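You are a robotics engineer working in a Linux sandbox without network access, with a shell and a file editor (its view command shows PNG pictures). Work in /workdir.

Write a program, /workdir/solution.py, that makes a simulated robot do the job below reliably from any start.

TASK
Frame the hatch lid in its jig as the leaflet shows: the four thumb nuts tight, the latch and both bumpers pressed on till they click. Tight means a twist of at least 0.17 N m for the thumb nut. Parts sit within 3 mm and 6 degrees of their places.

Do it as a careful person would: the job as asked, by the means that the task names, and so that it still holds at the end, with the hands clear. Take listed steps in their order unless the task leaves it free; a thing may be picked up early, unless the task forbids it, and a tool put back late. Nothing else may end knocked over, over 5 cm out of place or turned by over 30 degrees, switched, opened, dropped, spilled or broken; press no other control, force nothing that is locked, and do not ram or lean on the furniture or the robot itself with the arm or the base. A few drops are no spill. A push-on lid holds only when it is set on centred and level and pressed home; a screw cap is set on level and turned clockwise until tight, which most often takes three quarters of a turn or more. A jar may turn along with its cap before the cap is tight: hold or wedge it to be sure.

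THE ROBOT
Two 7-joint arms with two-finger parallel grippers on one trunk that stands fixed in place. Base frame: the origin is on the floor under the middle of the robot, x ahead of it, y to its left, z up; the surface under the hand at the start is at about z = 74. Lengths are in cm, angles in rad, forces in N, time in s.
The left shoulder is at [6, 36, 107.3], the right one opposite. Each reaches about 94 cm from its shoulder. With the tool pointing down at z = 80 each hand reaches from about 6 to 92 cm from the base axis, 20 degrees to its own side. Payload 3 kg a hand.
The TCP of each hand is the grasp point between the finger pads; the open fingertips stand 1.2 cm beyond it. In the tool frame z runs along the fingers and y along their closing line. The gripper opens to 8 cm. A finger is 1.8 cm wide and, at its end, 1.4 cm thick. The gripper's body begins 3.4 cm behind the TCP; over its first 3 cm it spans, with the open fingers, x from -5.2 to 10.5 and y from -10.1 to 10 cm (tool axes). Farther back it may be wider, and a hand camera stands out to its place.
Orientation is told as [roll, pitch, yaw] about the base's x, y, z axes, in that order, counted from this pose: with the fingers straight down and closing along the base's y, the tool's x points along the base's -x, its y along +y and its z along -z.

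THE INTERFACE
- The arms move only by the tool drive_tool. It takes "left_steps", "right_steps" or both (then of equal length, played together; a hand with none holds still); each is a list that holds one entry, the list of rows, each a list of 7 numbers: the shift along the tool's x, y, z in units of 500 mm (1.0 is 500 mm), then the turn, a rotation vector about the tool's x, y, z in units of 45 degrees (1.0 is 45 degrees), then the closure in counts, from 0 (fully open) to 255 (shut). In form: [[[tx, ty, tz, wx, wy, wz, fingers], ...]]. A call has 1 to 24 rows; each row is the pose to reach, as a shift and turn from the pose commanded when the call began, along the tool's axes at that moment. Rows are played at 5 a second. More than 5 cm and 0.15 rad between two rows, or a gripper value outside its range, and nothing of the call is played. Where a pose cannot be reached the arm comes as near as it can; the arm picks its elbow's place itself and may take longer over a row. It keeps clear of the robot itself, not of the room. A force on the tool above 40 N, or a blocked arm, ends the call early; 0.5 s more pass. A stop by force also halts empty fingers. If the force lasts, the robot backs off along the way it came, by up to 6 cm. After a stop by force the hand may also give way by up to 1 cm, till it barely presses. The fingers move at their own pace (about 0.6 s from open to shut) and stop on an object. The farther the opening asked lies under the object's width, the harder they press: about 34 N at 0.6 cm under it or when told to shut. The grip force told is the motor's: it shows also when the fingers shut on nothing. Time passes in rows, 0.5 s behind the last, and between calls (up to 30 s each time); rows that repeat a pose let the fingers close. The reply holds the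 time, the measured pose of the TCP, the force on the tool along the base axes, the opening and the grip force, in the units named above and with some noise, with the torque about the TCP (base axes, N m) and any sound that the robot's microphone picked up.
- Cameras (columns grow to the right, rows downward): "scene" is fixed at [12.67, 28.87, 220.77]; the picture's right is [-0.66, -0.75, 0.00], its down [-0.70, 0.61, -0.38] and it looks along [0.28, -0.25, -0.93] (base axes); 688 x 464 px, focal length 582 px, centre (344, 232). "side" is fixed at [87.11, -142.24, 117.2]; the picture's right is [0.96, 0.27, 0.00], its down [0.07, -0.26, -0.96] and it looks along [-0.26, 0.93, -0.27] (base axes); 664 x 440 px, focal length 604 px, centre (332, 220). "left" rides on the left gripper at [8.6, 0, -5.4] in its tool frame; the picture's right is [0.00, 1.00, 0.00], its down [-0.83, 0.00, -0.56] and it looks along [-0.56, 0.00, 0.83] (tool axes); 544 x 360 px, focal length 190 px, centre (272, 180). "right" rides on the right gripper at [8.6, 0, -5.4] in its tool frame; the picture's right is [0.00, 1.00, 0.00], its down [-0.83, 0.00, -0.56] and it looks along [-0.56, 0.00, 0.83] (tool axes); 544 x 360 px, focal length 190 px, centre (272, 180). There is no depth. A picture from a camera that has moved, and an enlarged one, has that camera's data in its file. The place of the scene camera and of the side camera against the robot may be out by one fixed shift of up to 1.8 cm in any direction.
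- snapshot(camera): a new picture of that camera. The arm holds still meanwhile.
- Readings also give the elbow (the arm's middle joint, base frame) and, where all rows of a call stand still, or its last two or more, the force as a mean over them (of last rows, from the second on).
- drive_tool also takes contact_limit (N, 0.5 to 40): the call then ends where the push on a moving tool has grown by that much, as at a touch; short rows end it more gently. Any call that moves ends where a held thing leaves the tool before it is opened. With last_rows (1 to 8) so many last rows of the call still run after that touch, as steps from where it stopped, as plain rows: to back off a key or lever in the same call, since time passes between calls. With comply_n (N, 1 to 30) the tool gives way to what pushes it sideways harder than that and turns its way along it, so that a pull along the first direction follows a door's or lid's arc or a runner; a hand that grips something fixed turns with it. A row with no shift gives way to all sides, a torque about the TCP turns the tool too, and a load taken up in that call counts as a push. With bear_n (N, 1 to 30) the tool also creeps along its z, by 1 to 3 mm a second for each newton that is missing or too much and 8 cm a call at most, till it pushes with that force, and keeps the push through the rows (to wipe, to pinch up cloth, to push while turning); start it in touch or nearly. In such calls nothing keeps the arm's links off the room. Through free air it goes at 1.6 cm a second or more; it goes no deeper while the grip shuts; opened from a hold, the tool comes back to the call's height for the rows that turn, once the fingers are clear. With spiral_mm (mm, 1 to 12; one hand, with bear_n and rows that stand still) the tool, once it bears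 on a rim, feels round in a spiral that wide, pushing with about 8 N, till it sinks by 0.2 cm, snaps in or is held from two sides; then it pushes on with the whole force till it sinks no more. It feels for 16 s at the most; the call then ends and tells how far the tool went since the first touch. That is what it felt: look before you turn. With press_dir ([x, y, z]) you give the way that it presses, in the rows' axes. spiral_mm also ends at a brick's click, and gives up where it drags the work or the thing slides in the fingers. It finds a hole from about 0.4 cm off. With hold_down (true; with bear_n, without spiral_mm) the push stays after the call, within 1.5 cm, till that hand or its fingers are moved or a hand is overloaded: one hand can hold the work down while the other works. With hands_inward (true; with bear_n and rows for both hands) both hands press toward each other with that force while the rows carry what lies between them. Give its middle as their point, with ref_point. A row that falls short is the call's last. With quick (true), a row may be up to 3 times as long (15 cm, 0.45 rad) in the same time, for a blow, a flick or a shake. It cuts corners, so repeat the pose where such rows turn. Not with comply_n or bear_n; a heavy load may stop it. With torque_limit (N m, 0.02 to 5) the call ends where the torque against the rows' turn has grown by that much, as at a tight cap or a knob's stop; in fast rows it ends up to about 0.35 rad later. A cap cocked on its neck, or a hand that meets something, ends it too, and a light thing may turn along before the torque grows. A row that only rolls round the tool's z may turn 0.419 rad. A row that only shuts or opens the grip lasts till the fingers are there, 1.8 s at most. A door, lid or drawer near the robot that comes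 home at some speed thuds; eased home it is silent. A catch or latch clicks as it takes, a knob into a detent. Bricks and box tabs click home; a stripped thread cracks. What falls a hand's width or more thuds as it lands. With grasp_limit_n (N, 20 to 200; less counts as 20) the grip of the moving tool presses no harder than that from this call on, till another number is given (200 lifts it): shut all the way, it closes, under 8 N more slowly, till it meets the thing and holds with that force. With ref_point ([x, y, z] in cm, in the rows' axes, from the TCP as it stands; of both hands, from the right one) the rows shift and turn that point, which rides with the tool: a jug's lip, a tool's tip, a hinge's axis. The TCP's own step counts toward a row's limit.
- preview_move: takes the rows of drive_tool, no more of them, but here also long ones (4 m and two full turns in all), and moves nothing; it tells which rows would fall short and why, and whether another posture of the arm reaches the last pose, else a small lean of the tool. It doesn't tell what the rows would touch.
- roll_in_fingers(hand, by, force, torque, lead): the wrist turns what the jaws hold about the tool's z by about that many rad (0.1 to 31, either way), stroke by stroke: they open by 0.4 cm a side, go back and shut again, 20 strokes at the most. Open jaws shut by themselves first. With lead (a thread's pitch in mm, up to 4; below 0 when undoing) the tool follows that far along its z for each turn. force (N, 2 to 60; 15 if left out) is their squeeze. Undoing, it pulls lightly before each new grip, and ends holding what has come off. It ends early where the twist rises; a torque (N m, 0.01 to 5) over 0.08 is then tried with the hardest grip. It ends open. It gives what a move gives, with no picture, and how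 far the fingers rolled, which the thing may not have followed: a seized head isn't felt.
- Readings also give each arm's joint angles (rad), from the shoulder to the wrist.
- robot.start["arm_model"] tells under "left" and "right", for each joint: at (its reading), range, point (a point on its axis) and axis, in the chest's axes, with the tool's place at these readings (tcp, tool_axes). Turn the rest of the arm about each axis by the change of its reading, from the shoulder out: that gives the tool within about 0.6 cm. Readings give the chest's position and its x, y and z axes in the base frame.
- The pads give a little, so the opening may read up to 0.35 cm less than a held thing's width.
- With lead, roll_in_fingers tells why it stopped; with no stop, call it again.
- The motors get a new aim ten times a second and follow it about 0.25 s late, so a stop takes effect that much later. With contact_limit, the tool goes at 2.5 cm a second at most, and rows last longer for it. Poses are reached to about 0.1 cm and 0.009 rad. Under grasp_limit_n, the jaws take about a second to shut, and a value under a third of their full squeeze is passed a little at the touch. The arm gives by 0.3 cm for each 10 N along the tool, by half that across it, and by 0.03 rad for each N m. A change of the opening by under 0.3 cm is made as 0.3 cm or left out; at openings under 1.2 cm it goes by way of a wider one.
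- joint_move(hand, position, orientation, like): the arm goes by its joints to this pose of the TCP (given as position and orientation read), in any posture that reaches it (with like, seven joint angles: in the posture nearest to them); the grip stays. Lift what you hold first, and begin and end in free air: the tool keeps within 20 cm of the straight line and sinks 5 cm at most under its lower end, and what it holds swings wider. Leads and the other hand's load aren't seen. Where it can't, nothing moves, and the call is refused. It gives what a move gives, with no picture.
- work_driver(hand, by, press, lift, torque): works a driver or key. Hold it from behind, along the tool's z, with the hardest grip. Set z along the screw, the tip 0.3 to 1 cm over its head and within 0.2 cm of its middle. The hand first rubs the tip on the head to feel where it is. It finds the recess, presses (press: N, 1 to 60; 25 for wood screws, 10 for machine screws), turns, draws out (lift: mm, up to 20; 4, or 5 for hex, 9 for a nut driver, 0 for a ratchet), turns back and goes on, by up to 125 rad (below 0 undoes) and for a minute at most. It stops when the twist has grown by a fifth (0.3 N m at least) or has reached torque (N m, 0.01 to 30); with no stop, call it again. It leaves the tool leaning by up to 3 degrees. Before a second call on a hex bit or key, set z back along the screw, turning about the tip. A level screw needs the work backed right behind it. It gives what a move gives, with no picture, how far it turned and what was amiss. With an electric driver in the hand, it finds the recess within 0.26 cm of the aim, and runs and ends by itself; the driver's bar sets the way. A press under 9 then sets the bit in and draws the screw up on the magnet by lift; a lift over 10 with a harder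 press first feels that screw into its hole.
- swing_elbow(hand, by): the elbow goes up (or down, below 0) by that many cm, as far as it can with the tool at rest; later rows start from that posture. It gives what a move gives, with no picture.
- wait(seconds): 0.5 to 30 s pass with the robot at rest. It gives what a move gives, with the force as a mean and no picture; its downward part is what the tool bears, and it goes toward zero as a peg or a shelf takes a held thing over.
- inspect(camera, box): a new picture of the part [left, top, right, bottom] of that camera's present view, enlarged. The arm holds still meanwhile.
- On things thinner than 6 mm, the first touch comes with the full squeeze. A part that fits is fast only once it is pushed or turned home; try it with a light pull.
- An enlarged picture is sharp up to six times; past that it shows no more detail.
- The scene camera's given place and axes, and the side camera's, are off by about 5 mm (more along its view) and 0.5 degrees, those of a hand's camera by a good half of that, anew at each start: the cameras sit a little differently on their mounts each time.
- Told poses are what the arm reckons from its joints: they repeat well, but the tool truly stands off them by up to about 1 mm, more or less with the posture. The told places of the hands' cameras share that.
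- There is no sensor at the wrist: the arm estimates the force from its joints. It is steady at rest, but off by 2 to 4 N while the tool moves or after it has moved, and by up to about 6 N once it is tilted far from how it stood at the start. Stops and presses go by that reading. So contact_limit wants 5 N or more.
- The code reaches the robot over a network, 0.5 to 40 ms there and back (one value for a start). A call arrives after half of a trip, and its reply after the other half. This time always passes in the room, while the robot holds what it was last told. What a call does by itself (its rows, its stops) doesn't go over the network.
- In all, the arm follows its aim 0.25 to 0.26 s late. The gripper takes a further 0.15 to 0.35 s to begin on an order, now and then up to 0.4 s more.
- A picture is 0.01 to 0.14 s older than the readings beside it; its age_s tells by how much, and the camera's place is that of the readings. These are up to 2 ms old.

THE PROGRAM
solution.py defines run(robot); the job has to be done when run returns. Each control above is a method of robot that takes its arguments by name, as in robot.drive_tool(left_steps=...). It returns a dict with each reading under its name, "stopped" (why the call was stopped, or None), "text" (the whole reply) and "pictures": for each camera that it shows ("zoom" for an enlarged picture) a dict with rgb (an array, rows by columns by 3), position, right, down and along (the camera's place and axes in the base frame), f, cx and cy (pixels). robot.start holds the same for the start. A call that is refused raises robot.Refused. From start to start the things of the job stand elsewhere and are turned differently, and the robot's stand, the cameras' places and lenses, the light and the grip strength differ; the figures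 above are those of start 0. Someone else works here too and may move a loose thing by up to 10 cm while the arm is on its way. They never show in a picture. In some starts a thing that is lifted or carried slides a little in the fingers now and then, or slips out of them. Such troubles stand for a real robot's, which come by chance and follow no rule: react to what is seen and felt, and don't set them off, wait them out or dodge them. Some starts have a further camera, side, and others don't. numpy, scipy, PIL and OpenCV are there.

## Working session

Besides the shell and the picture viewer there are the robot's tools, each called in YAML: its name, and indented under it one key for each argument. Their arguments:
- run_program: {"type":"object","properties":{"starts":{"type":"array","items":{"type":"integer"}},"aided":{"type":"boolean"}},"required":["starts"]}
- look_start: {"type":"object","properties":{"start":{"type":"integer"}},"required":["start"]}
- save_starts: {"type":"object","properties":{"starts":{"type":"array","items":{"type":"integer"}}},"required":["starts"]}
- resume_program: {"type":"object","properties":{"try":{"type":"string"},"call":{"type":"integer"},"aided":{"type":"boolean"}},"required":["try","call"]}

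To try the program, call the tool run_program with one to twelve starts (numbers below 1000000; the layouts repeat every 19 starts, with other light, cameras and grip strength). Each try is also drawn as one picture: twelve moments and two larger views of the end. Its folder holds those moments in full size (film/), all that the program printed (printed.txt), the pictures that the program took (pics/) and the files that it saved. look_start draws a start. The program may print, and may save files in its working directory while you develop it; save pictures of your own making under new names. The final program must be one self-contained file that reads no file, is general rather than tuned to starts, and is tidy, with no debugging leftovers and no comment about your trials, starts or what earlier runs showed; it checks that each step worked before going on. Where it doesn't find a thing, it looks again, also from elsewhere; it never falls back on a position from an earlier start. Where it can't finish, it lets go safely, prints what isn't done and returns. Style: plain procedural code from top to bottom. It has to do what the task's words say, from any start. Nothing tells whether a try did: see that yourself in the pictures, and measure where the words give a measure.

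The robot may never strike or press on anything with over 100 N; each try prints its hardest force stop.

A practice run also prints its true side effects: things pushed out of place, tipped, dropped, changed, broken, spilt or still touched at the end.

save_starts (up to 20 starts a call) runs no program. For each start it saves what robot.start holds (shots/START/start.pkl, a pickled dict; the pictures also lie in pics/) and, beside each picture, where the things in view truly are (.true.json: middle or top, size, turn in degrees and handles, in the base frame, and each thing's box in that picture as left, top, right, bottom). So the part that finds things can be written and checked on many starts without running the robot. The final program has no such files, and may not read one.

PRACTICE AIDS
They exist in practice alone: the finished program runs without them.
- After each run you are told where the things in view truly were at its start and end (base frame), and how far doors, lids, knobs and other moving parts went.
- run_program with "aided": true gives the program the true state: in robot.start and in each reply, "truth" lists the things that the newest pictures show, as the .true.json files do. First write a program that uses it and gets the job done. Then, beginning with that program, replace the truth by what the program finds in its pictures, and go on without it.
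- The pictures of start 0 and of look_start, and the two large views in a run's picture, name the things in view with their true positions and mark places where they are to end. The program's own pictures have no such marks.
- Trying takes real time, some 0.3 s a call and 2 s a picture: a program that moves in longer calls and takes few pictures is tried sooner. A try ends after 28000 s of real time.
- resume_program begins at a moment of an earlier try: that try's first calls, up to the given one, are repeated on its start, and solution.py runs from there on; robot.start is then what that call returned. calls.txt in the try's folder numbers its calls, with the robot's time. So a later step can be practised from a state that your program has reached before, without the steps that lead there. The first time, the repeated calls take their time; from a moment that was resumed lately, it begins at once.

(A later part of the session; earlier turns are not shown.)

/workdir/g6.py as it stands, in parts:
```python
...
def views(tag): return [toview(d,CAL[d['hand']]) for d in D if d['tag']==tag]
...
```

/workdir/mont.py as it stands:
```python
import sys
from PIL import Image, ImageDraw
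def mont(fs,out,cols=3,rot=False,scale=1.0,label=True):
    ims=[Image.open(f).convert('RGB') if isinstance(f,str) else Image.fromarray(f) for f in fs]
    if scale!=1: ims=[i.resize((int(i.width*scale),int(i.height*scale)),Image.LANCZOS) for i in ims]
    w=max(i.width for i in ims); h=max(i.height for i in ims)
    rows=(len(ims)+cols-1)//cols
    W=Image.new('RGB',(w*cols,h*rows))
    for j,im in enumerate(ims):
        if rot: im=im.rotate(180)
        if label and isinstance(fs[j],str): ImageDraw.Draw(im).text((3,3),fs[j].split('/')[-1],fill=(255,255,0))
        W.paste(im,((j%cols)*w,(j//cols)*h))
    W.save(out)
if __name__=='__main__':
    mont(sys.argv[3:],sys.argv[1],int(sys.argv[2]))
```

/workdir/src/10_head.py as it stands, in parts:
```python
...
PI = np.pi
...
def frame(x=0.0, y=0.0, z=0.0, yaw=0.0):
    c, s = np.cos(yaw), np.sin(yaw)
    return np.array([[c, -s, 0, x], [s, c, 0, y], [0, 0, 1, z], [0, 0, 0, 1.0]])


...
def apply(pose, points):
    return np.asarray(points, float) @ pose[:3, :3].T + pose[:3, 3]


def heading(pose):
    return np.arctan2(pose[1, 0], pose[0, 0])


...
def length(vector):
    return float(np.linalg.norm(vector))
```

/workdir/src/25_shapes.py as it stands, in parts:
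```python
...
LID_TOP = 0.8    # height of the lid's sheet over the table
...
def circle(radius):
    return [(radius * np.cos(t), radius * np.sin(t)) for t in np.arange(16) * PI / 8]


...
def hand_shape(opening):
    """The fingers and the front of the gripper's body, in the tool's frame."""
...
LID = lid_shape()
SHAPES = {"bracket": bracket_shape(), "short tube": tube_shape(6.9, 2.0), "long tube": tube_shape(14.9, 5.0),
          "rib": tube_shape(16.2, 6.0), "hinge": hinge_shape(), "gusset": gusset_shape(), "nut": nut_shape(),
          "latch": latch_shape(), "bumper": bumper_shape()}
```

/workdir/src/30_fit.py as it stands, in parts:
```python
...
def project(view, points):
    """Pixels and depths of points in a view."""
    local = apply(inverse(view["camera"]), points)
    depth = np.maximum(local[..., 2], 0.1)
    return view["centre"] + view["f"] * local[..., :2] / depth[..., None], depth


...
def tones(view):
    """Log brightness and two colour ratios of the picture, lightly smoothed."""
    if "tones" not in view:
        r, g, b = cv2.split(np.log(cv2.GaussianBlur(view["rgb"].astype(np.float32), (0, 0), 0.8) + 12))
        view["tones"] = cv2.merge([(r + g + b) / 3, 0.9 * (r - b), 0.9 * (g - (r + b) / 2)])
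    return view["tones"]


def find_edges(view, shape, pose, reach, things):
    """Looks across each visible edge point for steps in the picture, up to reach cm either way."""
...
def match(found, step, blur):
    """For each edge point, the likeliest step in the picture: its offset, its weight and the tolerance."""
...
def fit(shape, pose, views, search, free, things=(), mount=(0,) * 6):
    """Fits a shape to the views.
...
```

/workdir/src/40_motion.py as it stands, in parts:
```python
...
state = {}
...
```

run_program:
  starts: [10,11,12,13,14,15,16,17,18]

```text
start 10: the program ran to its end; ended at 14 s after 43 calls; force stops 0; side effects: none; picture: runs/007_start10/film.png
truly, at the start (base frame, cm): drilled corner bracket middle [56.1, 40.3, 74.6], turned 174.0 degrees; drilled corner bracket middle [83.7, 9.2, 74.6], turned -149.0 degrees; drilled corner bracket middle [54.6, 19.8, 74.6], turned -14.0 degrees; drilled corner bracket middle [69.6, 17.9, 74.6], turned -10.0 degrees; long frame tube middle [76.7, -27.1, 74.6], turned -154.0 degrees; short frame tube middle [54.5, 29.8, 74.6], turned 35.0 degrees; cross rib middle [68.1, -37.0, 74.6], turned 9.0 degrees; corner gusset middle [64.7, 35.7, 74.6], turned 2.0 degrees; long frame tube middle [83.9, -48.9, 74.6], turned 56.0 degrees; short frame tube middle [79.6, 20.1, 74.6], turned 93.0 degrees; cross rib middle [50.1, -46.1, 74.6], turned -93.0 degrees; corner gusset middle [76.8, 38.7, 74.6], turned 134.0 degrees; lid hinge middle [48.0, -16.3, 75.3], turned 72.0 degrees; slam latch middle [82.8, -35.8, 75.4], turned 140.0 degrees; thumb nut middle [80.3, -10.5, 74.9], turned -80.0 degrees; thumb nut middle [58.4, -46.7, 74.9], turned 177.0 degrees
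truly, at the end (base frame, cm): drilled corner bracket middle [56.1, 40.3, 74.6], turned 174.0 degrees; drilled corner bracket middle [83.7, 9.2, 74.6], turned -149.0 degrees; drilled corner bracket middle [54.6, 19.8, 74.6], turned -14.0 degrees; drilled corner bracket middle [69.6, 17.9, 74.6], turned -10.0 degrees; long frame tube middle [76.7, -27.1, 74.6], turned -154.0 degrees; short frame tube middle [54.5, 29.8, 74.6], turned 35.0 degrees; cross rib middle [68.1, -37.0, 74.6], turned 9.0 degrees; corner gusset middle [64.7, 35.7, 74.6], turned 2.0 degrees; long frame tube middle [83.9, -48.9, 74.6], turned 56.0 degrees; short frame tube middle [79.6, 20.1, 74.6], turned 93.0 degrees; cross rib middle [50.1, -46.1, 74.6], turned -93.0 degrees; corner gusset middle [76.8, 38.7, 74.6], turned 134.0 degrees; lid hinge middle [48.0, -16.3, 75.3], turned 72.0 degrees; slam latch middle [82.8, -35.8, 75.4], turned 140.0 degrees; thumb nut middle [80.3, -10.5, 74.9], turned -80.0 degrees; thumb nut middle [58.4, -46.7, 74.9], turned 177.0 degrees
18.454216241836548

start 11: the program ran to its end; ended at 15 s after 43 calls; force stops 0; side effects: none; picture: runs/007_start11/film.png
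truly, at the start (base frame, cm): drilled corner bracket middle [74.8, 47.1, 74.6], turned 5.0 degrees; drilled corner bracket middle [43.4, 54.6, 74.6], turned 85.0 degrees; drilled corner bracket middle [54.0, 28.2, 74.6], turned -107.0 degrees; drilled corner bracket middle [35.1, 32.0, 74.6], turned 119.0 degrees; long frame tube middle [70.0, 1.9, 74.6], turned -73.0 degrees; short frame tube middle [69.1, 27.8, 74.6], turned -3.0 degrees; cross rib middle [68.0, -26.1, 74.6], turned 3.0 degrees; corner gusset middle [39.4, 42.4, 74.6], turned -65.0 degrees; long frame tube middle [31.5, -25.2, 74.6], turned 92.0 degrees; short frame tube middle [44.5, 31.7, 74.6], turned 61.0 degrees; cross rib middle [45.6, -25.1, 74.6], turned 120.0 degrees; corner gusset middle [57.0, 40.6, 74.6], turned -9.0 degrees; lid hinge middle [35.0, 11.7, 75.3], turned -83.0 degrees; slam latch middle [72.8, -37.8, 75.4], turned 108.0 degrees; thumb nut middle [38.8, -46.0, 74.9], turned -61.0 degrees; thumb nut middle [34.6, -36.0, 74.9], turned 42.0 degrees
truly, at the end (base frame, cm): drilled corner bracket middle [74.8, 47.1, 74.6], turned 5.0 degrees; drilled corner bracket middle [43.4, 54.6, 74.6], turned 85.0 degrees; drilled corner bracket middle [54.0, 28.2, 74.6], turned -107.0 degrees; drilled corner bracket middle [35.1, 32.0, 74.6], turned 119.0 degrees; long frame tube middle [70.0, 1.9, 74.6], turned -73.0 degrees; short frame tube middle [69.1, 27.8, 74.6], turned -3.0 degrees; cross rib middle [68.0, -26.1, 74.6], turned 3.0 degrees; corner gusset middle [39.4, 42.4, 74.6], turned -65.0 degrees; long frame tube middle [31.5, -25.2, 74.6], turned 92.0 degrees; short frame tube middle [44.5, 31.7, 74.6], turned 61.0 degrees; cross rib middle [45.6, -25.1, 74.6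], turned 120.0 degrees; corner gusset middle [57.0, 40.6, 74.6], turned -9.0 degrees; lid hinge middle [35.0, 11.7, 75.3], turned -83.0 degrees; slam latch middle [72.8, -37.8, 75.4], turned 108.0 degrees; thumb nut middle [38.8, -46.0, 74.9], turned -61.0 degrees; thumb nut middle [34.6, -36.0, 74.9], turned 42.0 degrees
17.76241183280945

start 12: the program ran to its end; ended at 16 s after 43 calls; force stops 0; side effects: none; picture: runs/007_start12/film.png
truly, at the start (base frame, cm): drilled corner bracket middle [69.5, 50.0, 74.6], turned 168.0 degrees; drilled corner bracket middle [86.3, 42.0, 74.6], turned -49.0 degrees; drilled corner bracket middle [73.0, 38.5, 74.6], turned 131.0 degrees; drilled corner bracket middle [76.0, 63.5, 74.6], turned 45.0 degrees; long frame tube middle [80.7, 24.4, 74.6], turned -98.0 degrees; short frame tube middle [46.9, 45.5, 74.6], turned -178.0 degrees; cross rib middle [79.5, -13.8, 74.6], turned 92.0 degrees; corner gusset middle [52.6, 37.5, 74.6], turned -83.0 degrees; long frame tube middle [71.5, -13.7, 74.6], turned -93.0 degrees; short frame tube middle [67.8, 65.2, 74.6], turned 104.0 degrees; cross rib middle [71.2, -1.7, 74.6], turned -178.0 degrees; corner gusset middle [51.9, 57.3, 74.6], turned 139.0 degrees; lid hinge middle [50.3, 2.3, 75.3], turned -97.0 degrees; slam latch middle [78.2, -29.4, 75.4], turned 98.0 degrees; thumb nut middle [51.9, 21.7, 74.9], turned 15.0 degrees; thumb nut middle [62.7, -14.4, 74.9], turned -3.0 degrees
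truly, at the end (base frame, cm): drilled corner bracket middle [69.5, 50.0, 74.6], turned 168.0 degrees; drilled corner bracket middle [86.3, 42.0, 74.6], turned -49.0 degrees; drilled corner bracket middle [73.0, 38.5, 74.6], turned 131.0 degrees; drilled corner bracket middle [76.0, 63.5, 74.6], turned 45.0 degrees; long frame tube middle [80.7, 24.4, 74.6], turned -98.0 degrees; short frame tube middle [46.9, 45.5, 74.6], turned -178.0 degrees; cross rib middle [79.5, -13.8, 74.6], turned 92.0 degrees; corner gusset middle [52.6, 37.5, 74.6], turned -83.0 degrees; long frame tube middle [71.5, -13.7, 74.6], turned -93.0 degrees; short frame tube middle [67.8, 65.2, 74.6], turned 104.0 degrees; cross rib middle [71.2, -1.7, 74.6], turned -178.0 degrees; corner gusset middle [51.9, 57.3, 74.6], turned 139.0 degrees; lid hinge middle [50.3, 2.3, 75.3], turned -97.0 degrees; slam latch middle [78.2, -29.4, 75.4], turned 98.0 degrees; thumb nut middle [51.9, 21.7, 74.9], turned 15.0 degrees; thumb nut middle [62.7, -14.4, 74.9], turned -3.0 degrees
18.66100263595581

start 13: the program ran to its end; ended at 14 s after 43 calls; force stops 0; side effects: none; picture: runs/007_start13/film.png
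truly, at the start (base frame, cm): drilled corner bracket middle [76.2, 32.6, 74.6], turned 105.0 degrees; drilled corner bracket middle [71.6, 20.7, 74.6], turned 15.0 degrees; drilled corner bracket middle [53.0, 35.7, 74.6], turned 41.0 degrees; drilled corner bracket middle [87.3, -4.7, 74.6], turned -88.0 degrees; long frame tube middle [61.3, -17.7, 74.6], turned -169.0 degrees; short frame tube middle [89.2, 16.7, 74.6], turned -72.0 degrees; cross rib middle [83.7, -25.4, 74.6], turned 28.0 degrees; corner gusset middle [75.0, 50.1, 74.6], turned 91.0 degrees; long frame tube middle [88.4, -38.9, 74.6], turned -78.0 degrees; short frame tube middle [57.9, 46.3, 74.6], turned -152.0 degrees; cross rib middle [59.6, -34.0, 74.6], turned -153.0 degrees; corner gusset middle [86.1, 41.4, 74.6], turned -152.0 degrees; lid hinge middle [49.8, -9.8, 75.3], turned 86.0 degrees; slam latch middle [80.0, -51.3, 75.4], turned -42.0 degrees; thumb nut middle [57.3, -11.2, 74.9], turned -31.0 degrees; thumb nut middle [66.0, -23.9, 74.9], turned -137.0 degrees
truly, at the end (base frame, cm): drilled corner bracket middle [76.2, 32.6, 74.6], turned 105.0 degrees; drilled corner bracket middle [71.6, 20.7, 74.6], turned 15.0 degrees; drilled corner bracket middle [53.0, 35.7, 74.6], turned 41.0 degrees; drilled corner bracket middle [87.3, -4.7, 74.6], turned -88.0 degrees; long frame tube middle [61.3, -17.7, 74.6], turned -169.0 degrees; short frame tube middle [89.2, 16.7, 74.6], turned -72.0 degrees; cross rib middle [83.7, -25.4, 74.6], turned 28.0 degrees; corner gusset middle [75.0, 50.1, 74.6], turned 91.0 degrees; long frame tube middle [88.4, -38.9, 74.6], turned -78.0 degrees; short frame tube middle [57.9, 46.3, 74.6], turned -152.0 degrees; cross rib middle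 [59.6, -34.0, 74.6], turned -153.0 degrees; corner gusset middle [86.1, 41.4, 74.6], turned -152.0 degrees; lid hinge middle [49.8, -9.8, 75.3], turned 86.0 degrees; slam latch middle [80.0, -51.3, 75.4], turned -42.0 degrees; thumb nut middle [57.3, -11.2, 74.9], turned -31.0 degrees; thumb nut middle [66.0, -23.9, 74.9], turned -137.0 degrees
19.09316062927246

start 14: the program ran to its end; ended at 18 s after 43 calls; force stops 0; side effects: none; picture: runs/007_start14/film.png
truly, at the start (base frame, cm): drilled corner bracket middle [68.7, 14.8, 74.6], turned -39.0 degrees; drilled corner bracket middle [83.1, 5.6, 74.6], turned -79.0 degrees; drilled corner bracket middle [77.2, 29.3, 74.6], turned 74.0 degrees; drilled corner bracket middle [83.7, 16.5, 74.6], turned 104.0 degrees; long frame tube middle [73.0, -29.5, 74.6], turned 7.0 degrees; short frame tube middle [54.7, 38.1, 74.6], turned -126.0 degrees; cross rib middle [71.2, -57.0, 74.6], turned -153.0 degrees; corner gusset middle [65.5, 39.1, 74.6], turned 85.0 degrees; long frame tube middle [54.6, -32.2, 74.6], turned 172.0 degrees; short frame tube middle [68.3, 28.6, 74.6], turned -135.0 degrees; cross rib middle [72.2, -42.5, 74.6], turned -177.0 degrees; corner gusset middle [79.9, 40.3, 74.6], turned 142.0 degrees; lid hinge middle [50.6, 16.9, 75.3], turned 87.0 degrees; slam latch middle [49.5, -24.2, 75.4], turned -55.0 degrees; thumb nut middle [53.2, -50.7, 74.9], turned 155.0 degrees; thumb nut middle [85.9, -16.1, 74.9], turned 157.0 degrees
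truly, at the end (base frame, cm): drilled corner bracket middle [68.7, 14.8, 74.6], turned -39.0 degrees; drilled corner bracket middle [83.1, 5.6, 74.6], turned -79.0 degrees; drilled corner bracket middle [77.2, 29.3, 74.6], turned 74.0 degrees; drilled corner bracket middle [83.7, 16.5, 74.6], turned 104.0 degrees; long frame tube middle [73.0, -29.5, 74.6], turned 7.0 degrees; short frame tube middle [54.7, 38.1, 74.6], turned -126.0 degrees; cross rib middle [71.2, -57.0, 74.6], turned -153.0 degrees; corner gusset middle [65.5, 39.1, 74.6], turned 85.0 degrees; long frame tube middle [54.6, -32.2, 74.6], turned 172.0 degrees; short frame tube middle [68.3, 28.6, 74.6], turned -135.0 degrees; cross rib middle [72.2, -42.5, 74.6], turned -177.0 degrees; corner gusset middle [79.9, 40.3, 74.6], turned 142.0 degrees; lid hinge middle [50.6, 16.9, 75.3], turned 87.0 degrees; slam latch middle [49.5, -24.2, 75.4], turned -55.0 degrees; thumb nut middle [53.2, -50.7, 74.9], turned 155.0 degrees; thumb nut middle [85.9, -16.1, 74.9], turned 157.0 degrees
20.23240351676941

start 15: the program ran to its end; ended at 14 s after 43 calls; force stops 0; side effects: none; picture: runs/007_start15/film.png
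truly, at the start (base frame, cm): drilled corner bracket middle [42.8, 25.4, 74.6], turned 64.0 degrees; drilled corner bracket middle [73.3, 36.0, 74.6], turned 43.0 degrees; drilled corner bracket middle [60.5, 26.0, 74.6], turned -139.0 degrees; drilled corner bracket middle [76.1, 2.7, 74.6], turned -90.0 degrees; long frame tube middle [57.4, -40.5, 74.6], turned 4.0 degrees; short frame tube middle [47.5, 34.6, 74.6], turned -66.0 degrees; cross rib middle [71.5, -25.8, 74.6], turned -16.0 degrees; corner gusset middle [61.1, 50.4, 74.6], turned -57.0 degrees; long frame tube middle [55.7, -29.7, 74.6], turned -106.0 degrees; short frame tube middle [58.4, 39.3, 74.6], turned 118.0 degrees; cross rib middle [47.8, -30.1, 74.6], turned -90.0 degrees; corner gusset middle [71.8, 24.5, 74.6], turned -137.0 degrees; lid hinge middle [45.2, -2.1, 75.3], turned -95.0 degrees; slam latch middle [65.4, -45.9, 75.4], turned 84.0 degrees; thumb nut middle [37.3, 7.5, 74.9], turned -152.0 degrees; thumb nut middle [76.0, -5.7, 74.9], turned 3.0 degrees
truly, at the end (base frame, cm): drilled corner bracket middle [42.8, 25.4, 74.6], turned 64.0 degrees; drilled corner bracket middle [73.3, 36.0, 74.6], turned 43.0 degrees; drilled corner bracket middle [60.5, 26.0, 74.6], turned -139.0 degrees; drilled corner bracket middle [76.1, 2.7, 74.6], turned -90.0 degrees; long frame tube middle [57.4, -40.5, 74.6], turned 4.0 degrees; short frame tube middle [47.5, 34.6, 74.6], turned -66.0 degrees; cross rib middle [71.5, -25.8, 74.6], turned -16.0 degrees; corner gusset middle [61.1, 50.4, 74.6], turned -57.0 degrees; long frame tube middle [55.7, -29.7, 74.6], turned -106.0 degrees; short frame tube middle [58.4, 39.3, 74.6], turned 118.0 degrees; cross rib middle [47.8, -30.1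, 74.6], turned -90.0 degrees; corner gusset middle [71.8, 24.5, 74.6], turned -137.0 degrees; lid hinge middle [45.2, -2.1, 75.3], turned -95.0 degrees; slam latch middle [65.4, -45.9, 75.4], turned 84.0 degrees; thumb nut middle [37.3, 7.5, 74.9], turned -152.0 degrees; thumb nut middle [76.0, -5.7, 74.9], turned 3.0 degrees
18.09058928489685

start 16: the program ran to its end; ended at 16 s after 43 calls; force stops 0; side effects: none; picture: runs/007_start16/film.png
truly, at the start (base frame, cm): drilled corner bracket middle [71.1, 39.6, 74.6], turned -130.0 degrees; drilled corner bracket middle [61.9, 40.9, 74.6], turned 98.0 degrees; drilled corner bracket middle [91.7, 33.0, 74.6], turned 53.0 degrees; drilled corner bracket middle [66.1, 29.1, 74.6], turned -107.0 degrees; long frame tube middle [79.2, -12.9, 74.6], turned -176.0 degrees; short frame tube middle [62.1, 57.0, 74.6], turned 110.0 degrees; cross rib middle [58.4, -29.9, 74.6], turned 172.0 degrees; corner gusset middle [48.6, 40.1, 74.6], turned -71.0 degrees; long frame tube middle [72.5, -19.7, 74.6], turned -176.0 degrees; short frame tube middle [56.6, 30.2, 74.6], turned -98.0 degrees; cross rib middle [53.9, -44.1, 74.6], turned -174.0 degrees; corner gusset middle [74.8, 59.8, 74.6], turned 72.0 degrees; lid hinge middle [47.2, 15.4, 75.3], turned -70.0 degrees; slam latch middle [84.1, -35.3, 75.4], turned -111.0 degrees; thumb nut middle [54.7, -17.0, 74.9], turned 60.0 degrees; thumb nut middle [61.3, -37.0, 74.9], turned 155.0 degrees
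truly, at the end (base frame, cm): drilled corner bracket middle [71.1, 39.6, 74.6], turned -130.0 degrees; drilled corner bracket middle [61.9, 40.9, 74.6], turned 98.0 degrees; drilled corner bracket middle [91.7, 33.0, 74.6], turned 53.0 degrees; drilled corner bracket middle [66.1, 29.1, 74.6], turned -107.0 degrees; long frame tube middle [79.2, -12.9, 74.6], turned -176.0 degrees; short frame tube middle [62.1, 57.0, 74.6], turned 110.0 degrees; cross rib middle [58.4, -29.9, 74.6], turned 172.0 degrees; corner gusset middle [48.6, 40.1, 74.6], turned -71.0 degrees; long frame tube middle [72.5, -19.7, 74.6], turned -176.0 degrees; short frame tube middle [56.6, 30.2, 74.6], turned -98.0 degrees; cross rib middle [53.9, -44.1, 74.6], turned -174.0 degrees; corner gusset middle [74.8, 59.8, 74.6], turned 72.0 degrees; lid hinge middle [47.2, 15.4, 75.3], turned -70.0 degrees; slam latch middle [84.1, -35.3, 75.4], turned -111.0 degrees; thumb nut middle [54.7, -17.0, 74.9], turned 60.0 degrees; thumb nut middle [61.3, -37.0, 74.9], turned 155.0 degrees
16.416836261749268

start 17: the program ran to its end; ended at 17 s after 43 calls; force stops 0; side effects: none; picture: runs/007_start17/film.png
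truly, at the start (base frame, cm): drilled corner bracket middle [52.1, 45.6, 74.6], turned 2.0 degrees; drilled corner bracket middle [81.9, 16.9, 74.6], turned -99.0 degrees; drilled corner bracket middle [55.3, 60.1, 74.6], turned -67.0 degrees; drilled corner bracket middle [62.8, 40.4, 74.6], turned 42.0 degrees; long frame tube middle [69.1, -4.1, 74.6], turned 9.0 degrees; short frame tube middle [50.5, 37.9, 74.6], turned -6.0 degrees; cross rib middle [81.0, -6.1, 74.6], turned 92.0 degrees; corner gusset middle [90.3, 41.1, 74.6], turned 1.0 degrees; long frame tube middle [87.1, -25.3, 74.6], turned -115.0 degrees; short frame tube middle [49.2, 23.1, 74.6], turned -73.0 degrees; cross rib middle [67.3, -12.8, 74.6], turned 29.0 degrees; corner gusset middle [73.6, 53.4, 74.6], turned -71.0 degrees; lid hinge middle [46.0, 3.1, 75.3], turned -89.0 degrees; slam latch middle [61.2, -25.9, 75.4], turned -135.0 degrees; thumb nut middle [51.8, 11.2, 74.9], turned 84.0 degrees; thumb nut middle [55.0, -5.5, 74.9], turned 116.0 degrees
truly, at the end (base frame, cm): drilled corner bracket middle [52.1, 45.6, 74.6], turned 2.0 degrees; drilled corner bracket middle [81.9, 16.9, 74.6], turned -99.0 degrees; drilled corner bracket middle [55.3, 60.1, 74.6], turned -67.0 degrees; drilled corner bracket middle [62.8, 40.4, 74.6], turned 42.0 degrees; long frame tube middle [69.1, -4.1, 74.6], turned 9.0 degrees; short frame tube middle [50.5, 37.9, 74.6], turned -6.0 degrees; cross rib middle [81.0, -6.1, 74.6], turned 92.0 degrees; corner gusset middle [90.3, 41.1, 74.6], turned 1.0 degrees; long frame tube middle [87.1, -25.3, 74.6], turned -115.0 degrees; short frame tube middle [49.2, 23.1, 74.6], turned -73.0 degrees; cross rib middle [67.3, -12.8, 74.6], turned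 29.0 degrees; corner gusset middle [73.6, 53.4, 74.6], turned -71.0 degrees; lid hinge middle [46.0, 3.1, 75.3], turned -89.0 degrees; slam latch middle [61.2, -25.9, 75.4], turned -135.0 degrees; thumb nut middle [51.8, 11.2, 74.9], turned 84.0 degrees; thumb nut middle [55.0, -5.5, 74.9], turned 116.0 degrees
20.44028329849243

start 18: the program ran to its end; ended at 15 s after 43 calls; force stops 0; side effects: none; picture: runs/007_start18/film.png
truly, at the start (base frame, cm): drilled corner bracket middle [46.2, 33.5, 74.6], turned 90.0 degrees; drilled corner bracket middle [47.0, 23.7, 74.6], turned 121.0 degrees; drilled corner bracket middle [61.6, 29.6, 74.6], turned -2.0 degrees; drilled corner bracket middle [78.6, 8.7, 74.6], turned -24.0 degrees; long frame tube middle [68.4, -21.1, 74.6], turned 172.0 degrees; short frame tube middle [73.6, 30.9, 74.6], turned -134.0 degrees; cross rib middle [59.2, -16.6, 74.6], turned 178.0 degrees; corner gusset middle [62.8, 41.8, 74.6], turned -13.0 degrees; long frame tube middle [65.5, -25.1, 74.6], turned -1.0 degrees; short frame tube middle [69.0, 22.9, 74.6], turned -5.0 degrees; cross rib middle [75.1, -35.7, 74.6], turned 13.0 degrees; corner gusset middle [76.7, 48.4, 74.6], turned 170.0 degrees; lid hinge middle [43.3, -6.7, 75.3], turned -85.0 degrees; slam latch middle [59.1, -46.4, 75.4], turned 139.0 degrees; thumb nut middle [49.7, -38.1, 74.9], turned -58.0 degrees; thumb nut middle [43.1, -45.9, 74.9], turned -4.0 degrees
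truly, at the end (base frame, cm): drilled corner bracket middle [46.2, 33.5, 74.6], turned 90.0 degrees; drilled corner bracket middle [47.0, 23.7, 74.6], turned 121.0 degrees; drilled corner bracket middle [61.6, 29.6, 74.6], turned -2.0 degrees; drilled corner bracket middle [78.6, 8.7, 74.6], turned -24.0 degrees; long frame tube middle [68.4, -21.1, 74.6], turned 172.0 degrees; short frame tube middle [73.6, 30.9, 74.6], turned -134.0 degrees; cross rib middle [59.2, -16.6, 74.6], turned 178.0 degrees; corner gusset middle [62.8, 41.8, 74.6], turned -13.0 degrees; long frame tube middle [65.5, -25.1, 74.6], turned -1.0 degrees; short frame tube middle [69.0, 22.9, 74.6], turned -5.0 degrees; cross rib middle [75.1, -35.7, 74.6], turned 13.0 degrees; corner gusset middle [76.7, 48.4, 74.6], turned 170.0 degrees; lid hinge middle [43.3, -6.7, 75.3], turned -85.0 degrees; slam latch middle [59.1, -46.4, 75.4], turned 139.0 degrees; thumb nut middle [49.7, -38.1, 74.9], turned -58.0 degrees; thumb nut middle [43.1, -45.9, 74.9], turned -4.0 degrees
17.97240424156189
```

```bash
cd /workdir; cat > off.py <<'EOF'
import pickle,glob,json,time,sys
for f in sorted(glob.glob('/workdir/src/*.py')): exec(compile(open(f).read(),f,'exec'))
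from PIL import Image
from mont import mont
def survey_views(s):
    V=pickle.load(open(glob.glob(f'/workdir/runs/00[67]_start{s}/survey.pkl')[0],'rb'))
    H=hand_shape(8.0)
    for v in V: v['hand']=[(H,v['tool'])]
    return V
def truth(s):
    return json.load(open(f'/workdir/shots/{s}/pics/000_scene.true.json'))['things']
def draw(view,shape,pose,things=(),k=2,im=None):
    if im is None: im=cv2.resize(view['rgb'],None,fx=k,fy=k,interpolation=cv2.INTER_CUBIC)
    e=find_edges(view,shape,pose,0.15,things)
    if e:
        o,w,s=match(e,np.zeros(12),0.025)
        for p,ww in zip(e['pixel'],w):
            cv2.circle(im,(int((p[0]*k-.5)*16),int((p[1]*k-.5)*16)),14,(0,255,0) if ww>0.4 else (255,0,0),-1,cv2.LINE_AA,4)
    return im
EOF
cat > src/50_map.py <<'EOF'

# ------------------------------------------------------------------ finding things on the table

CELL = 0.25      # side of a cell of the table maps


def cells(area):
    """The x and y of each cell of a map of the area (x0, x1, y0, y1)."""
    return np.meshgrid(np.arange(area[0], area[1], CELL), np.arange(area[2], area[3], CELL), indexing="ij")


def hand_mask(view):
    """1 where the picture is free of the hand."""
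    free = np.ones(view["rgb"].shape[:2], np.float32)
    for shape, pose in view["hand"]:
        for corners in shape["corners"]:
            hull = cv2.convexHull(np.clip(project(view, apply(pose, corners))[0], -9000, 9000).astype(np.int32))
            cv2.fillConvexPoly(free, hull, 0)
    return cv2.erode(free, np.ones((9, 9)), borderValue=0)


def top_view(views, area, z):
    """The views' tones laid on the level plane at z, the steepest views counting most, and where any saw it."""
    x, y = cells(area)
    points = np.dstack([x, y, np.full(x.shape, z)])
    total, weights = np.zeros(x.shape + (3,), np.float32), np.zeros(x.shape, np.float32)
    for view in views:
        pixel = (project(view, points)[0] - 0.5).astype(np.float32)
        sight = view["camera"][:3, 3] - points
        steep = (sight[..., 2] / np.linalg.norm(sight, axis=2)) ** 12
        weight = cv2.remap(hand_mask(view), pixel, None, cv2.INTER_NEAREST) * steep.astype(np.float32)
        total += weight[..., None] * cv2.remap(tones(view), pixel, None, cv2.INTER_LINEAR)
        weights += weight
    return total / np.maximum(weights, 1e-9)[..., None], weights > 1e-5

EOF
python3 - <<'EOF'
from off import *
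I=[]
for s in (0,2,8,12,15,16):
    V=survey_views(s); t=time.time()
    T,seen=top_view(V,(15,115,-80,80),74.6)
    c=np.clip(T[...,1]*255+20,0,255).astype(np.uint8)[::-1,::-1]
    I.append(np.dstack([c]*3))
print(time.time()-t)
mont(I,'/tmp/a.png',cols=2)
EOF
```

```text
0.5770812034606934
```

View /tmp/a.png

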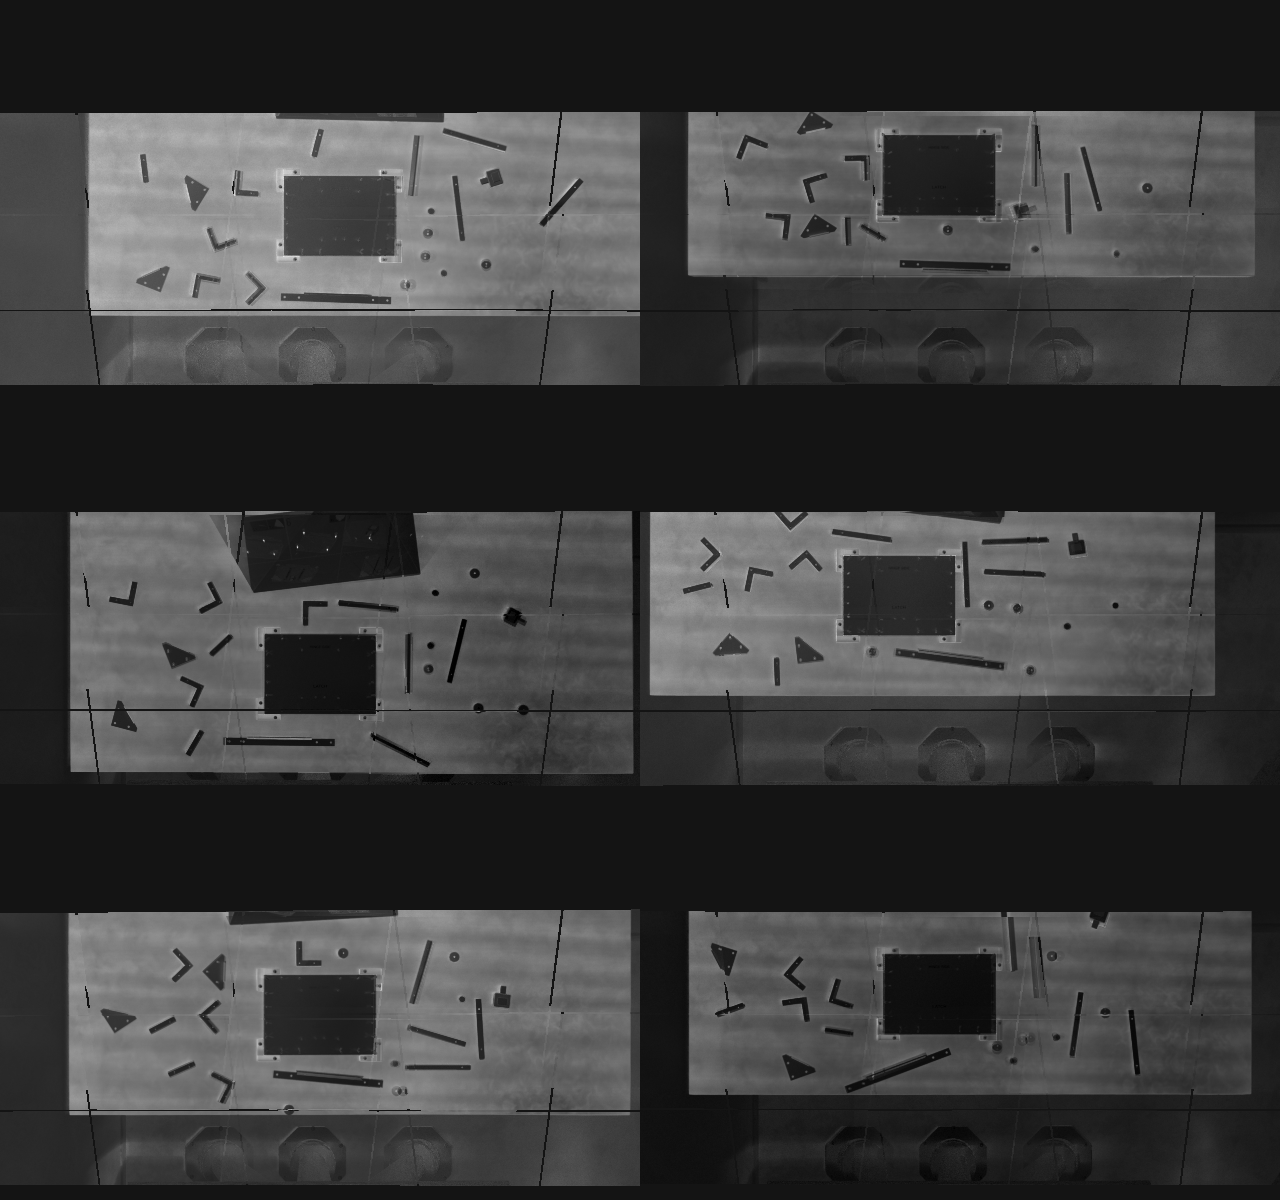

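```bash
cd /workdir; cat > src/50_map.py <<'EOF'

# ------------------------------------------------------------------ finding things on the table

CELL = 0.25      # side of a cell of the table maps
SYMMETRY = {"short tube": 2, "long tube": 2, "rib": 2, "nut": 0, "bumper": 0}    # like turns; 0: round


def hand_mask(view):
    """1 where the picture is free of the hand."""
    free = np.ones(view["rgb"].shape[:2], np.uint8)
    for shape, pose in view["hand"]:
        for corners in shape["corners"]:
            hull = cv2.convexHull(np.clip(project(view, apply(pose, corners))[0], -9000, 9000).astype(np.int32))
            cv2.fillConvexPoly(free, hull, 0)
    return cv2.erode(free, np.ones((5, 5)), borderValue=0)


def table_map(views, area, z):
    """Lays views from one place on the level plane at z, over the area (x0, x1, y0, y1).

    Gives for each cell how wood-coloured it is, how much it stands out as a small thing, and whether it was seen.
    """
    x, y = np.meshgrid(np.arange(area[0], area[1], CELL), np.arange(area[2], area[3], CELL), indexing="ij")
    points = np.dstack([x, y, np.full(x.shape, z)])
    warmth, glare, count = np.zeros((3,) + x.shape, np.float32)
    for view in views:
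        pixel = (project(view, points)[0] - 0.5).astype(np.float32)
        seen = cv2.remap(hand_mask(view), pixel, None, cv2.INTER_NEAREST) > 0
        if seen.any():
            tone = cv2.remap(tones(view), pixel, None, cv2.INTER_LINEAR, borderMode=cv2.BORDER_REFLECT)
            usual = cv2.medianBlur((tone[..., 0] * 44).astype(np.uint8), 33) / 44
            warmth, glare, count = warmth + seen * tone[..., 1], glare + seen * (tone[..., 0] - usual), count + seen
    warmth, glare = (np.float32(layer / np.maximum(count, 1)) for layer in (warmth, glare))
    wood = cv2.morphologyEx(warmth, cv2.MORPH_CLOSE, cv2.getStructuringElement(cv2.MORPH_ELLIPSE, (25, 25)))
    stands_out = np.clip((wood - warmth + 0.5 * np.maximum(glare - 0.1, 0) - 0.07) / 0.16, 0, 1) * (count > 0)
    return warmth, np.float32(stands_out), count > 0


def stencil(outline, yaw, margin=0.0):
    """The turned outline, grown by margin, as a square picture round its origin."""
    corners = np.array(outline) @ frame(yaw=yaw)[:2, :2].T
    half = int((np.linalg.norm(corners, axis=1).max() + 3.5) / CELL)
    out = np.zeros((2 * half + 1,) * 2, np.uint8)
    cv2.fillPoly(out, [np.rint((corners[:, ::-1] / CELL + half) * 16).astype(np.int32)], 1, shift=4)
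    return np.float32(ndimage.distance_transform_edt(out == 0) * CELL <= margin) if margin else np.float32(out)


def slide(layer, kernel):
    return cv2.filter2D(layer, -1, kernel, borderType=cv2.BORDER_CONSTANT)


def spots(stands_out, kind):
    """Cells and turns at which the kind's outline fits things that stand out, each with the area that it explains."""
    outline, turns = SHAPES[kind]["face"], SYMMETRY.get(kind, 1)
    size = np.ptp(outline, axis=0).max()
    yaws = np.arange(0, 2 * PI / turns, min(0.9 / size, 0.2)) if turns else [0.0]
    best, best_yaw = np.full(stands_out.shape, -1.0, np.float32), np.zeros(stands_out.shape)
    for yaw in yaws:
        inner = stencil(outline, yaw)
        score = slide(stands_out, (inner - (stencil(outline, yaw, 1.2) - stencil(outline, yaw, 0.4))) / inner.sum())
        best, best_yaw = np.maximum(best, score), np.where(score > best, yaw, best_yaw)
    peaks = np.argwhere((best > 0.3) & (best == ndimage.maximum_filter(best, 9)))
    return [((best[i, j] - 0.3) * inner.sum(), i, j, best_yaw[i, j]) for i, j in peaks]


def footprint(kind, pose):
    """Points that cover the part's outline, on the table."""
    inner = stencil(SHAPES[kind]["face"], 0.0)
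    return apply(pose, np.c_[(np.argwhere(inner[::2, ::2] > 0) * 2 - len(inner) // 2) * CELL, [0] * int(inner[::2, ::2].sum())])[:, :2]


def gap(a, b):
    """The least distance between two sets of points."""
    return float(np.linalg.norm(a[:, None] - b[None], axis=2).min())


def find_parts(views, area, kinds):
    """The parts that lie on the table in the area, as seen in views from one place."""
    table, eye = state["table"], views[0]["camera"][:3, 3]
    stands_out = table_map(views, area, table + 1.0)[1]
    guesses = []
    for kind in kinds:
        for explained, i, j, yaw in spots(stands_out, kind):
            seen_at = np.array([area[0] + i * CELL, area[2] + j * CELL]) - eye[:2]
            x, y = eye[:2] + seen_at * (eye[2] - table - SHAPES[kind]["face_z"]) / (eye[2] - table - 1.0)
            guesses.append((explained, kind, frame(x, y, table, yaw)))
    parts, sure = [], []
    for explained, kind, pose in sorted(guesses, key=lambda guess: -guess[0]):
        points = footprint(kind, pose)
        if any(explained < 0.6 * more and gap(points, other) < 0.3 for more, other in sure):
            continue
        turn = 0.7 / np.ptp(SHAPES[kind]["face"], axis=0).max() if SYMMETRY.get(kind, 1) else 0
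        pose, share, count = fit(SHAPES[kind], pose, views, (0.7, 0.7, 0, 0, 0, turn), (1, 1, 0.05, 0, 0, turn))[:3]
        if share > 0.45 and count > 30:
            parts.append(dict(kind=kind, pose=pose, share=share, merit=(share - 0.4) * explained ** 0.5))
            if share > 0.6:
                sure.append((explained, points))
    return distinct(parts)


def distinct(parts):
    """Of parts that overlap, the best one."""
    kept = []
    for part in sorted(parts, key=lambda part: -part["merit"]):
        points = footprint(part["kind"], part["pose"])
        if all(gap(points, footprint(other["kind"], other["pose"])) > 0.4 for other in kept):
            kept.append(part)
    return kept


def find_lid(views, area):
    """The pose of the lid, a grey sheet amid the wood, and the share of its edges that were found."""
    warmth, _, seen = table_map(views, area, state["table"] + LID_TOP)
    warmth = np.float32(np.where(seen, warmth, np.median(warmth[seen])))
    best = (-1.0, None)
    for yaw in np.arange(-PI / 2, PI / 2, 0.06):
        inner = stencil(LID["face"], yaw)
        band = stencil(LID["face"], yaw, 2.5) - inner
        rim = inner - cv2.erode(inner, np.ones((17, 17)))
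        score = slide(warmth, band / band.sum() - rim / rim.sum())
        i, j = np.unravel_index(score.argmax(), score.shape)
        if score[i, j] > best[0]:
            best = (score[i, j], frame(area[0] + i * CELL, area[2] + j * CELL, state["table"] + LID_TOP, yaw))
    return fit(LID, best[1], views, (0.7, 0.7, 1.0, 0, 0, 0.04), (1, 1, 1, 0, 0, 0.1))[:2]

EOF
cat > t_det.py <<'EOF'
from off import *
state['table']=74.0
ORI={'bracket':(2.365,2.365,0),'gusset':(2.5,2.5,0),'hinge':(.2,0,-90),'latch':(-.95,0,-90)}
NAME={'drilled corner bracket':'bracket','long frame tube':'long tube','short frame tube':'short tube','cross rib':'rib','corner gusset':'gusset','lid hinge':'hinge','slam latch':'latch','thumb nut':'nut'}
res={}
for s in map(int,sys.argv[1:]):
    V=survey_views(s); t=time.time(); parts=[]; lids=[]
    for k in range(0,36,6):
        W=V[k:k+6]; e=W[0]['camera'][:3,3]; area=(e[0]-22,e[0]+28,e[1]-34,e[1]+34)
        parts+=find_parts(W,area,SHAPES)
        if k<12: lids.append(find_lid(W,area))
    parts=distinct(parts); lid,q=max(lids,key=lambda l:l[1]); res[s]=(lid,parts)
    from collections import Counter
    miss=[];used=set()
    for T in truth(s):
        k=NAME[T['name']]; o=ORI.get(k,(0,0,0)); ok=False
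        for i,p in enumerate(parts):
            if p['kind']==k and length(apply(p['pose'],[o[0],o[1],0])[:2]-T['centre'][:2])<1.2: ok=True; used.add(i)
        if not ok and T['centre'][0]<82: miss.append((k,T['centre'][:2]))
    print(s,round(time.time()-t),lid[:3,3].round(1),round(np.degrees(heading(lid))),[round(l[1],2) for l in lids],'miss',miss,'minq',round(min(parts[i]['share'] for i in used),2),'rest',[(p['kind'],*p['pose'][:2,3].round().astype(int).tolist(),round(p['share'],2)) for i,p in enumerate(parts) if i not in used])
    pickle.dump(res,open(f'/tmp/det{sys.argv[1]}.pkl','wb'))
EOF
export OMP_NUM_THREADS=1 OPENBLAS_NUM_THREADS=1; (python3 t_det.py 0 1 2 3 4 5 6 7 8 9 > /tmp/o1 &  python3 t_det.py 10 11 12 13 14 15 16 17 18 > /tmp/o2; wait); cat /tmp/o1 /tmp/o2
```

```text
0 21 [60.9 -5.1 75.1] 0 [0.71, 0.8] miss [] minq 0.58 rest [('bumper', 62, -29, 0.87), ('rib', 37, -65, 0.57), ('bumper', 47, -31, 0.77), ('nut', 43, -22, 0.61), ('nut', 49, -42, 0.58)]
1 22 [61.1  5.  75.3] 0 [0.16, 0.7] miss [] minq 0.49 rest [('gusset', 83, 39, 0.63), ('nut', 44, -20, 0.73), ('bumper', 66, -36, 0.96), ('bumper', 74, -44, 0.83), ('nut', 60, -36, 0.55)]
2 20 [71.   5.1 75.2] 0 [0.13, 0.69] miss [] minq 0.49 rest [('bumper', 53, -19, 0.88), ('bumper', 51, -39, 0.96), ('nut', 68, -47, 0.55), ('hinge', 62, 6, 0.48)]
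3 22 [66.3  9.6 74.8] 0 [0.68, 0.7] miss [] minq 0.64 rest [('bumper', 48, -18, 0.88), ('bumper', 49, -11, 0.88), ('nut', 64, -41, 0.68), ('nut', 80, -14, 0.6)]
4 22 [61.   0.  74.9] 0 [0.26, 0.79] miss [] minq 0.54 rest [('bumper', 58, -21, 0.89), ('nut', 39, -21, 0.74), ('bumper', 54, -41, 0.92), ('long tube', 37, -65, 0.51), ('rib', 85, 15, 0.58), ('nut', 69, -41, 0.49)]
5 20 [66.  -0.3 74.7] 0 [0.67, 0.72] miss [] minq 0.54 rest [('nut', 62, -26, 0.77), ('bumper', 51, -36, 0.93), ('bumper', 68, -32, 0.92), ('nut', 53, -47, 0.65)]
6 25 [51.5  5.2 74.5] 0 [0.65, 0.77] miss [] minq 0.58 rest [('bumper', 52, -47, 0.93), ('bumper', 61, -40, 0.84), ('nut', 41, -16, 0.66), ('nut', 51, -25, 0.59), ('rib', 61, -2, 0.64), ('short tube', 22, 51, 0.46)]
7 20 [66.3 -0.6 74.9] 0 [0.72, 0.73] miss [] minq 0.51 rest [('bumper', 61, -23, 0.92), ('nut', 47, -29, 0.77), ('nut', 55, -25, 0.78), ('bumper', 66, -40, 0.93)]
8 19 [46.4 -0.2 74.6] 0 [0.76, 0.84] miss [('hinge', [29.1, 10.1])] minq 0.51 rest [('bumper', 54, -28, 0.91), ('bumper', 67, -29, 0.91), ('nut', 48, -28, 0.71), ('long tube', 29, 11, 0.5), ('long tube', 80, 23, 0.5), ('nut', 71, -39, 0.49), ('rib', 68, 10, 0.49)]
9 25 [65.9 10.1 75. ] 0 [0.63, 0.62] miss [] minq 0.55 rest [('long tube', 85, -23, 0.85), ('bumper', 66, -33, 0.97), ('bumper', 61, -36, 0.81), ('nut', 71, -30, 0.64), ('nut', 79, -32, 0.56), ('short tube', 86, 38, 0.46)]
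10 20 [66.  -5.5 75.2] 0 [0.68, 0.75] miss [] minq 0.55 rest [('rib', 84, -48, 0.74), ('nut', 48, -32, 0.64), ('bumper', 63, -54, 0.77), ('bumper', 75, -43, 0.76), ('nut', 65, -43, 0.5), ('bumper', 77, 5, 0.49)]
11 24 [50.7  4.7 75.4] 0 [0.69, 0.25] miss [('hinge', [35.0, 11.7])] minq 0.51 rest [('bumper', 64, -16, 0.8), ('nut', 44, -40, 0.68), ('bumper', 59, -16, 0.79), ('nut', 55, -14, 0.67), ('rib', 41, 11, 0.49), ('bumper', 60, 18, 0.47)]
12 18 [66.  15.1 74.8] 0 [0.66, 0.66] miss [] minq 0.61 rest [('nut', 47, -17, 0.82), ('bumper', 58, -27, 0.92), ('bumper', 63, -39, 0.93), ('nut', 64, -7, 0.66)]
13 20 [70.9 -0.  74.2] 0 [0.14, 0.67] miss [] minq 0.54 rest [('bumper', 72, -22, 0.8), ('bumper', 72, -27, 0.75), ('nut', 69, -46, 0.53), ('nut', 83, -39, 0.49)]
14 20 [66.3 -5.2 75. ] 0 [0.67, 0.78] miss [] minq 0.47 rest [('bumper', 84, -22, 0.86), ('bumper', 70, -49, 0.83), ('nut', 70, -22, 0.67), ('rib', 41, -24, 0.48)]
15 29 [61.1 -0.1 75. ] 0 [0.13, 0.66] miss [('nut', [76.0, -5.7])] minq 0.47 rest [('nut', 42, -20, 0.69), ('bumper', 49, -19, 0.81), ('bumper', 65, -36, 0.92), ('nut', 75, -34, 0.58), ('rib', 85, -12, 0.48)]
16 20 [66.3  5.  75.1] 0 [0.67, 0.67] miss [] minq 0.5 rest [('bumper', 56, -25, 0.88), ('bumper', 50, -12, 0.8), ('nut', 53, -8, 0.69), ('nut', 76, -24, 0.59)]
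17 22 [66.5 14.8 74.9] 0 [0.63, 0.62] miss [] minq 0.52 rest [('bumper', 50, -28, 0.83), ('bumper', 69, -23, 0.79), ('nut', 48, -20, 0.66), ('nut', 53, -17, 0.65)]
18 27 [61.1 -0.2 75.5] 0 [0.66, 0.67] miss [] minq 0.5 rest [('bumper', 69, -30, 0.81), ('nut', 42, -25, 0.63), ('rib', 37, -61, 0.56)]
```

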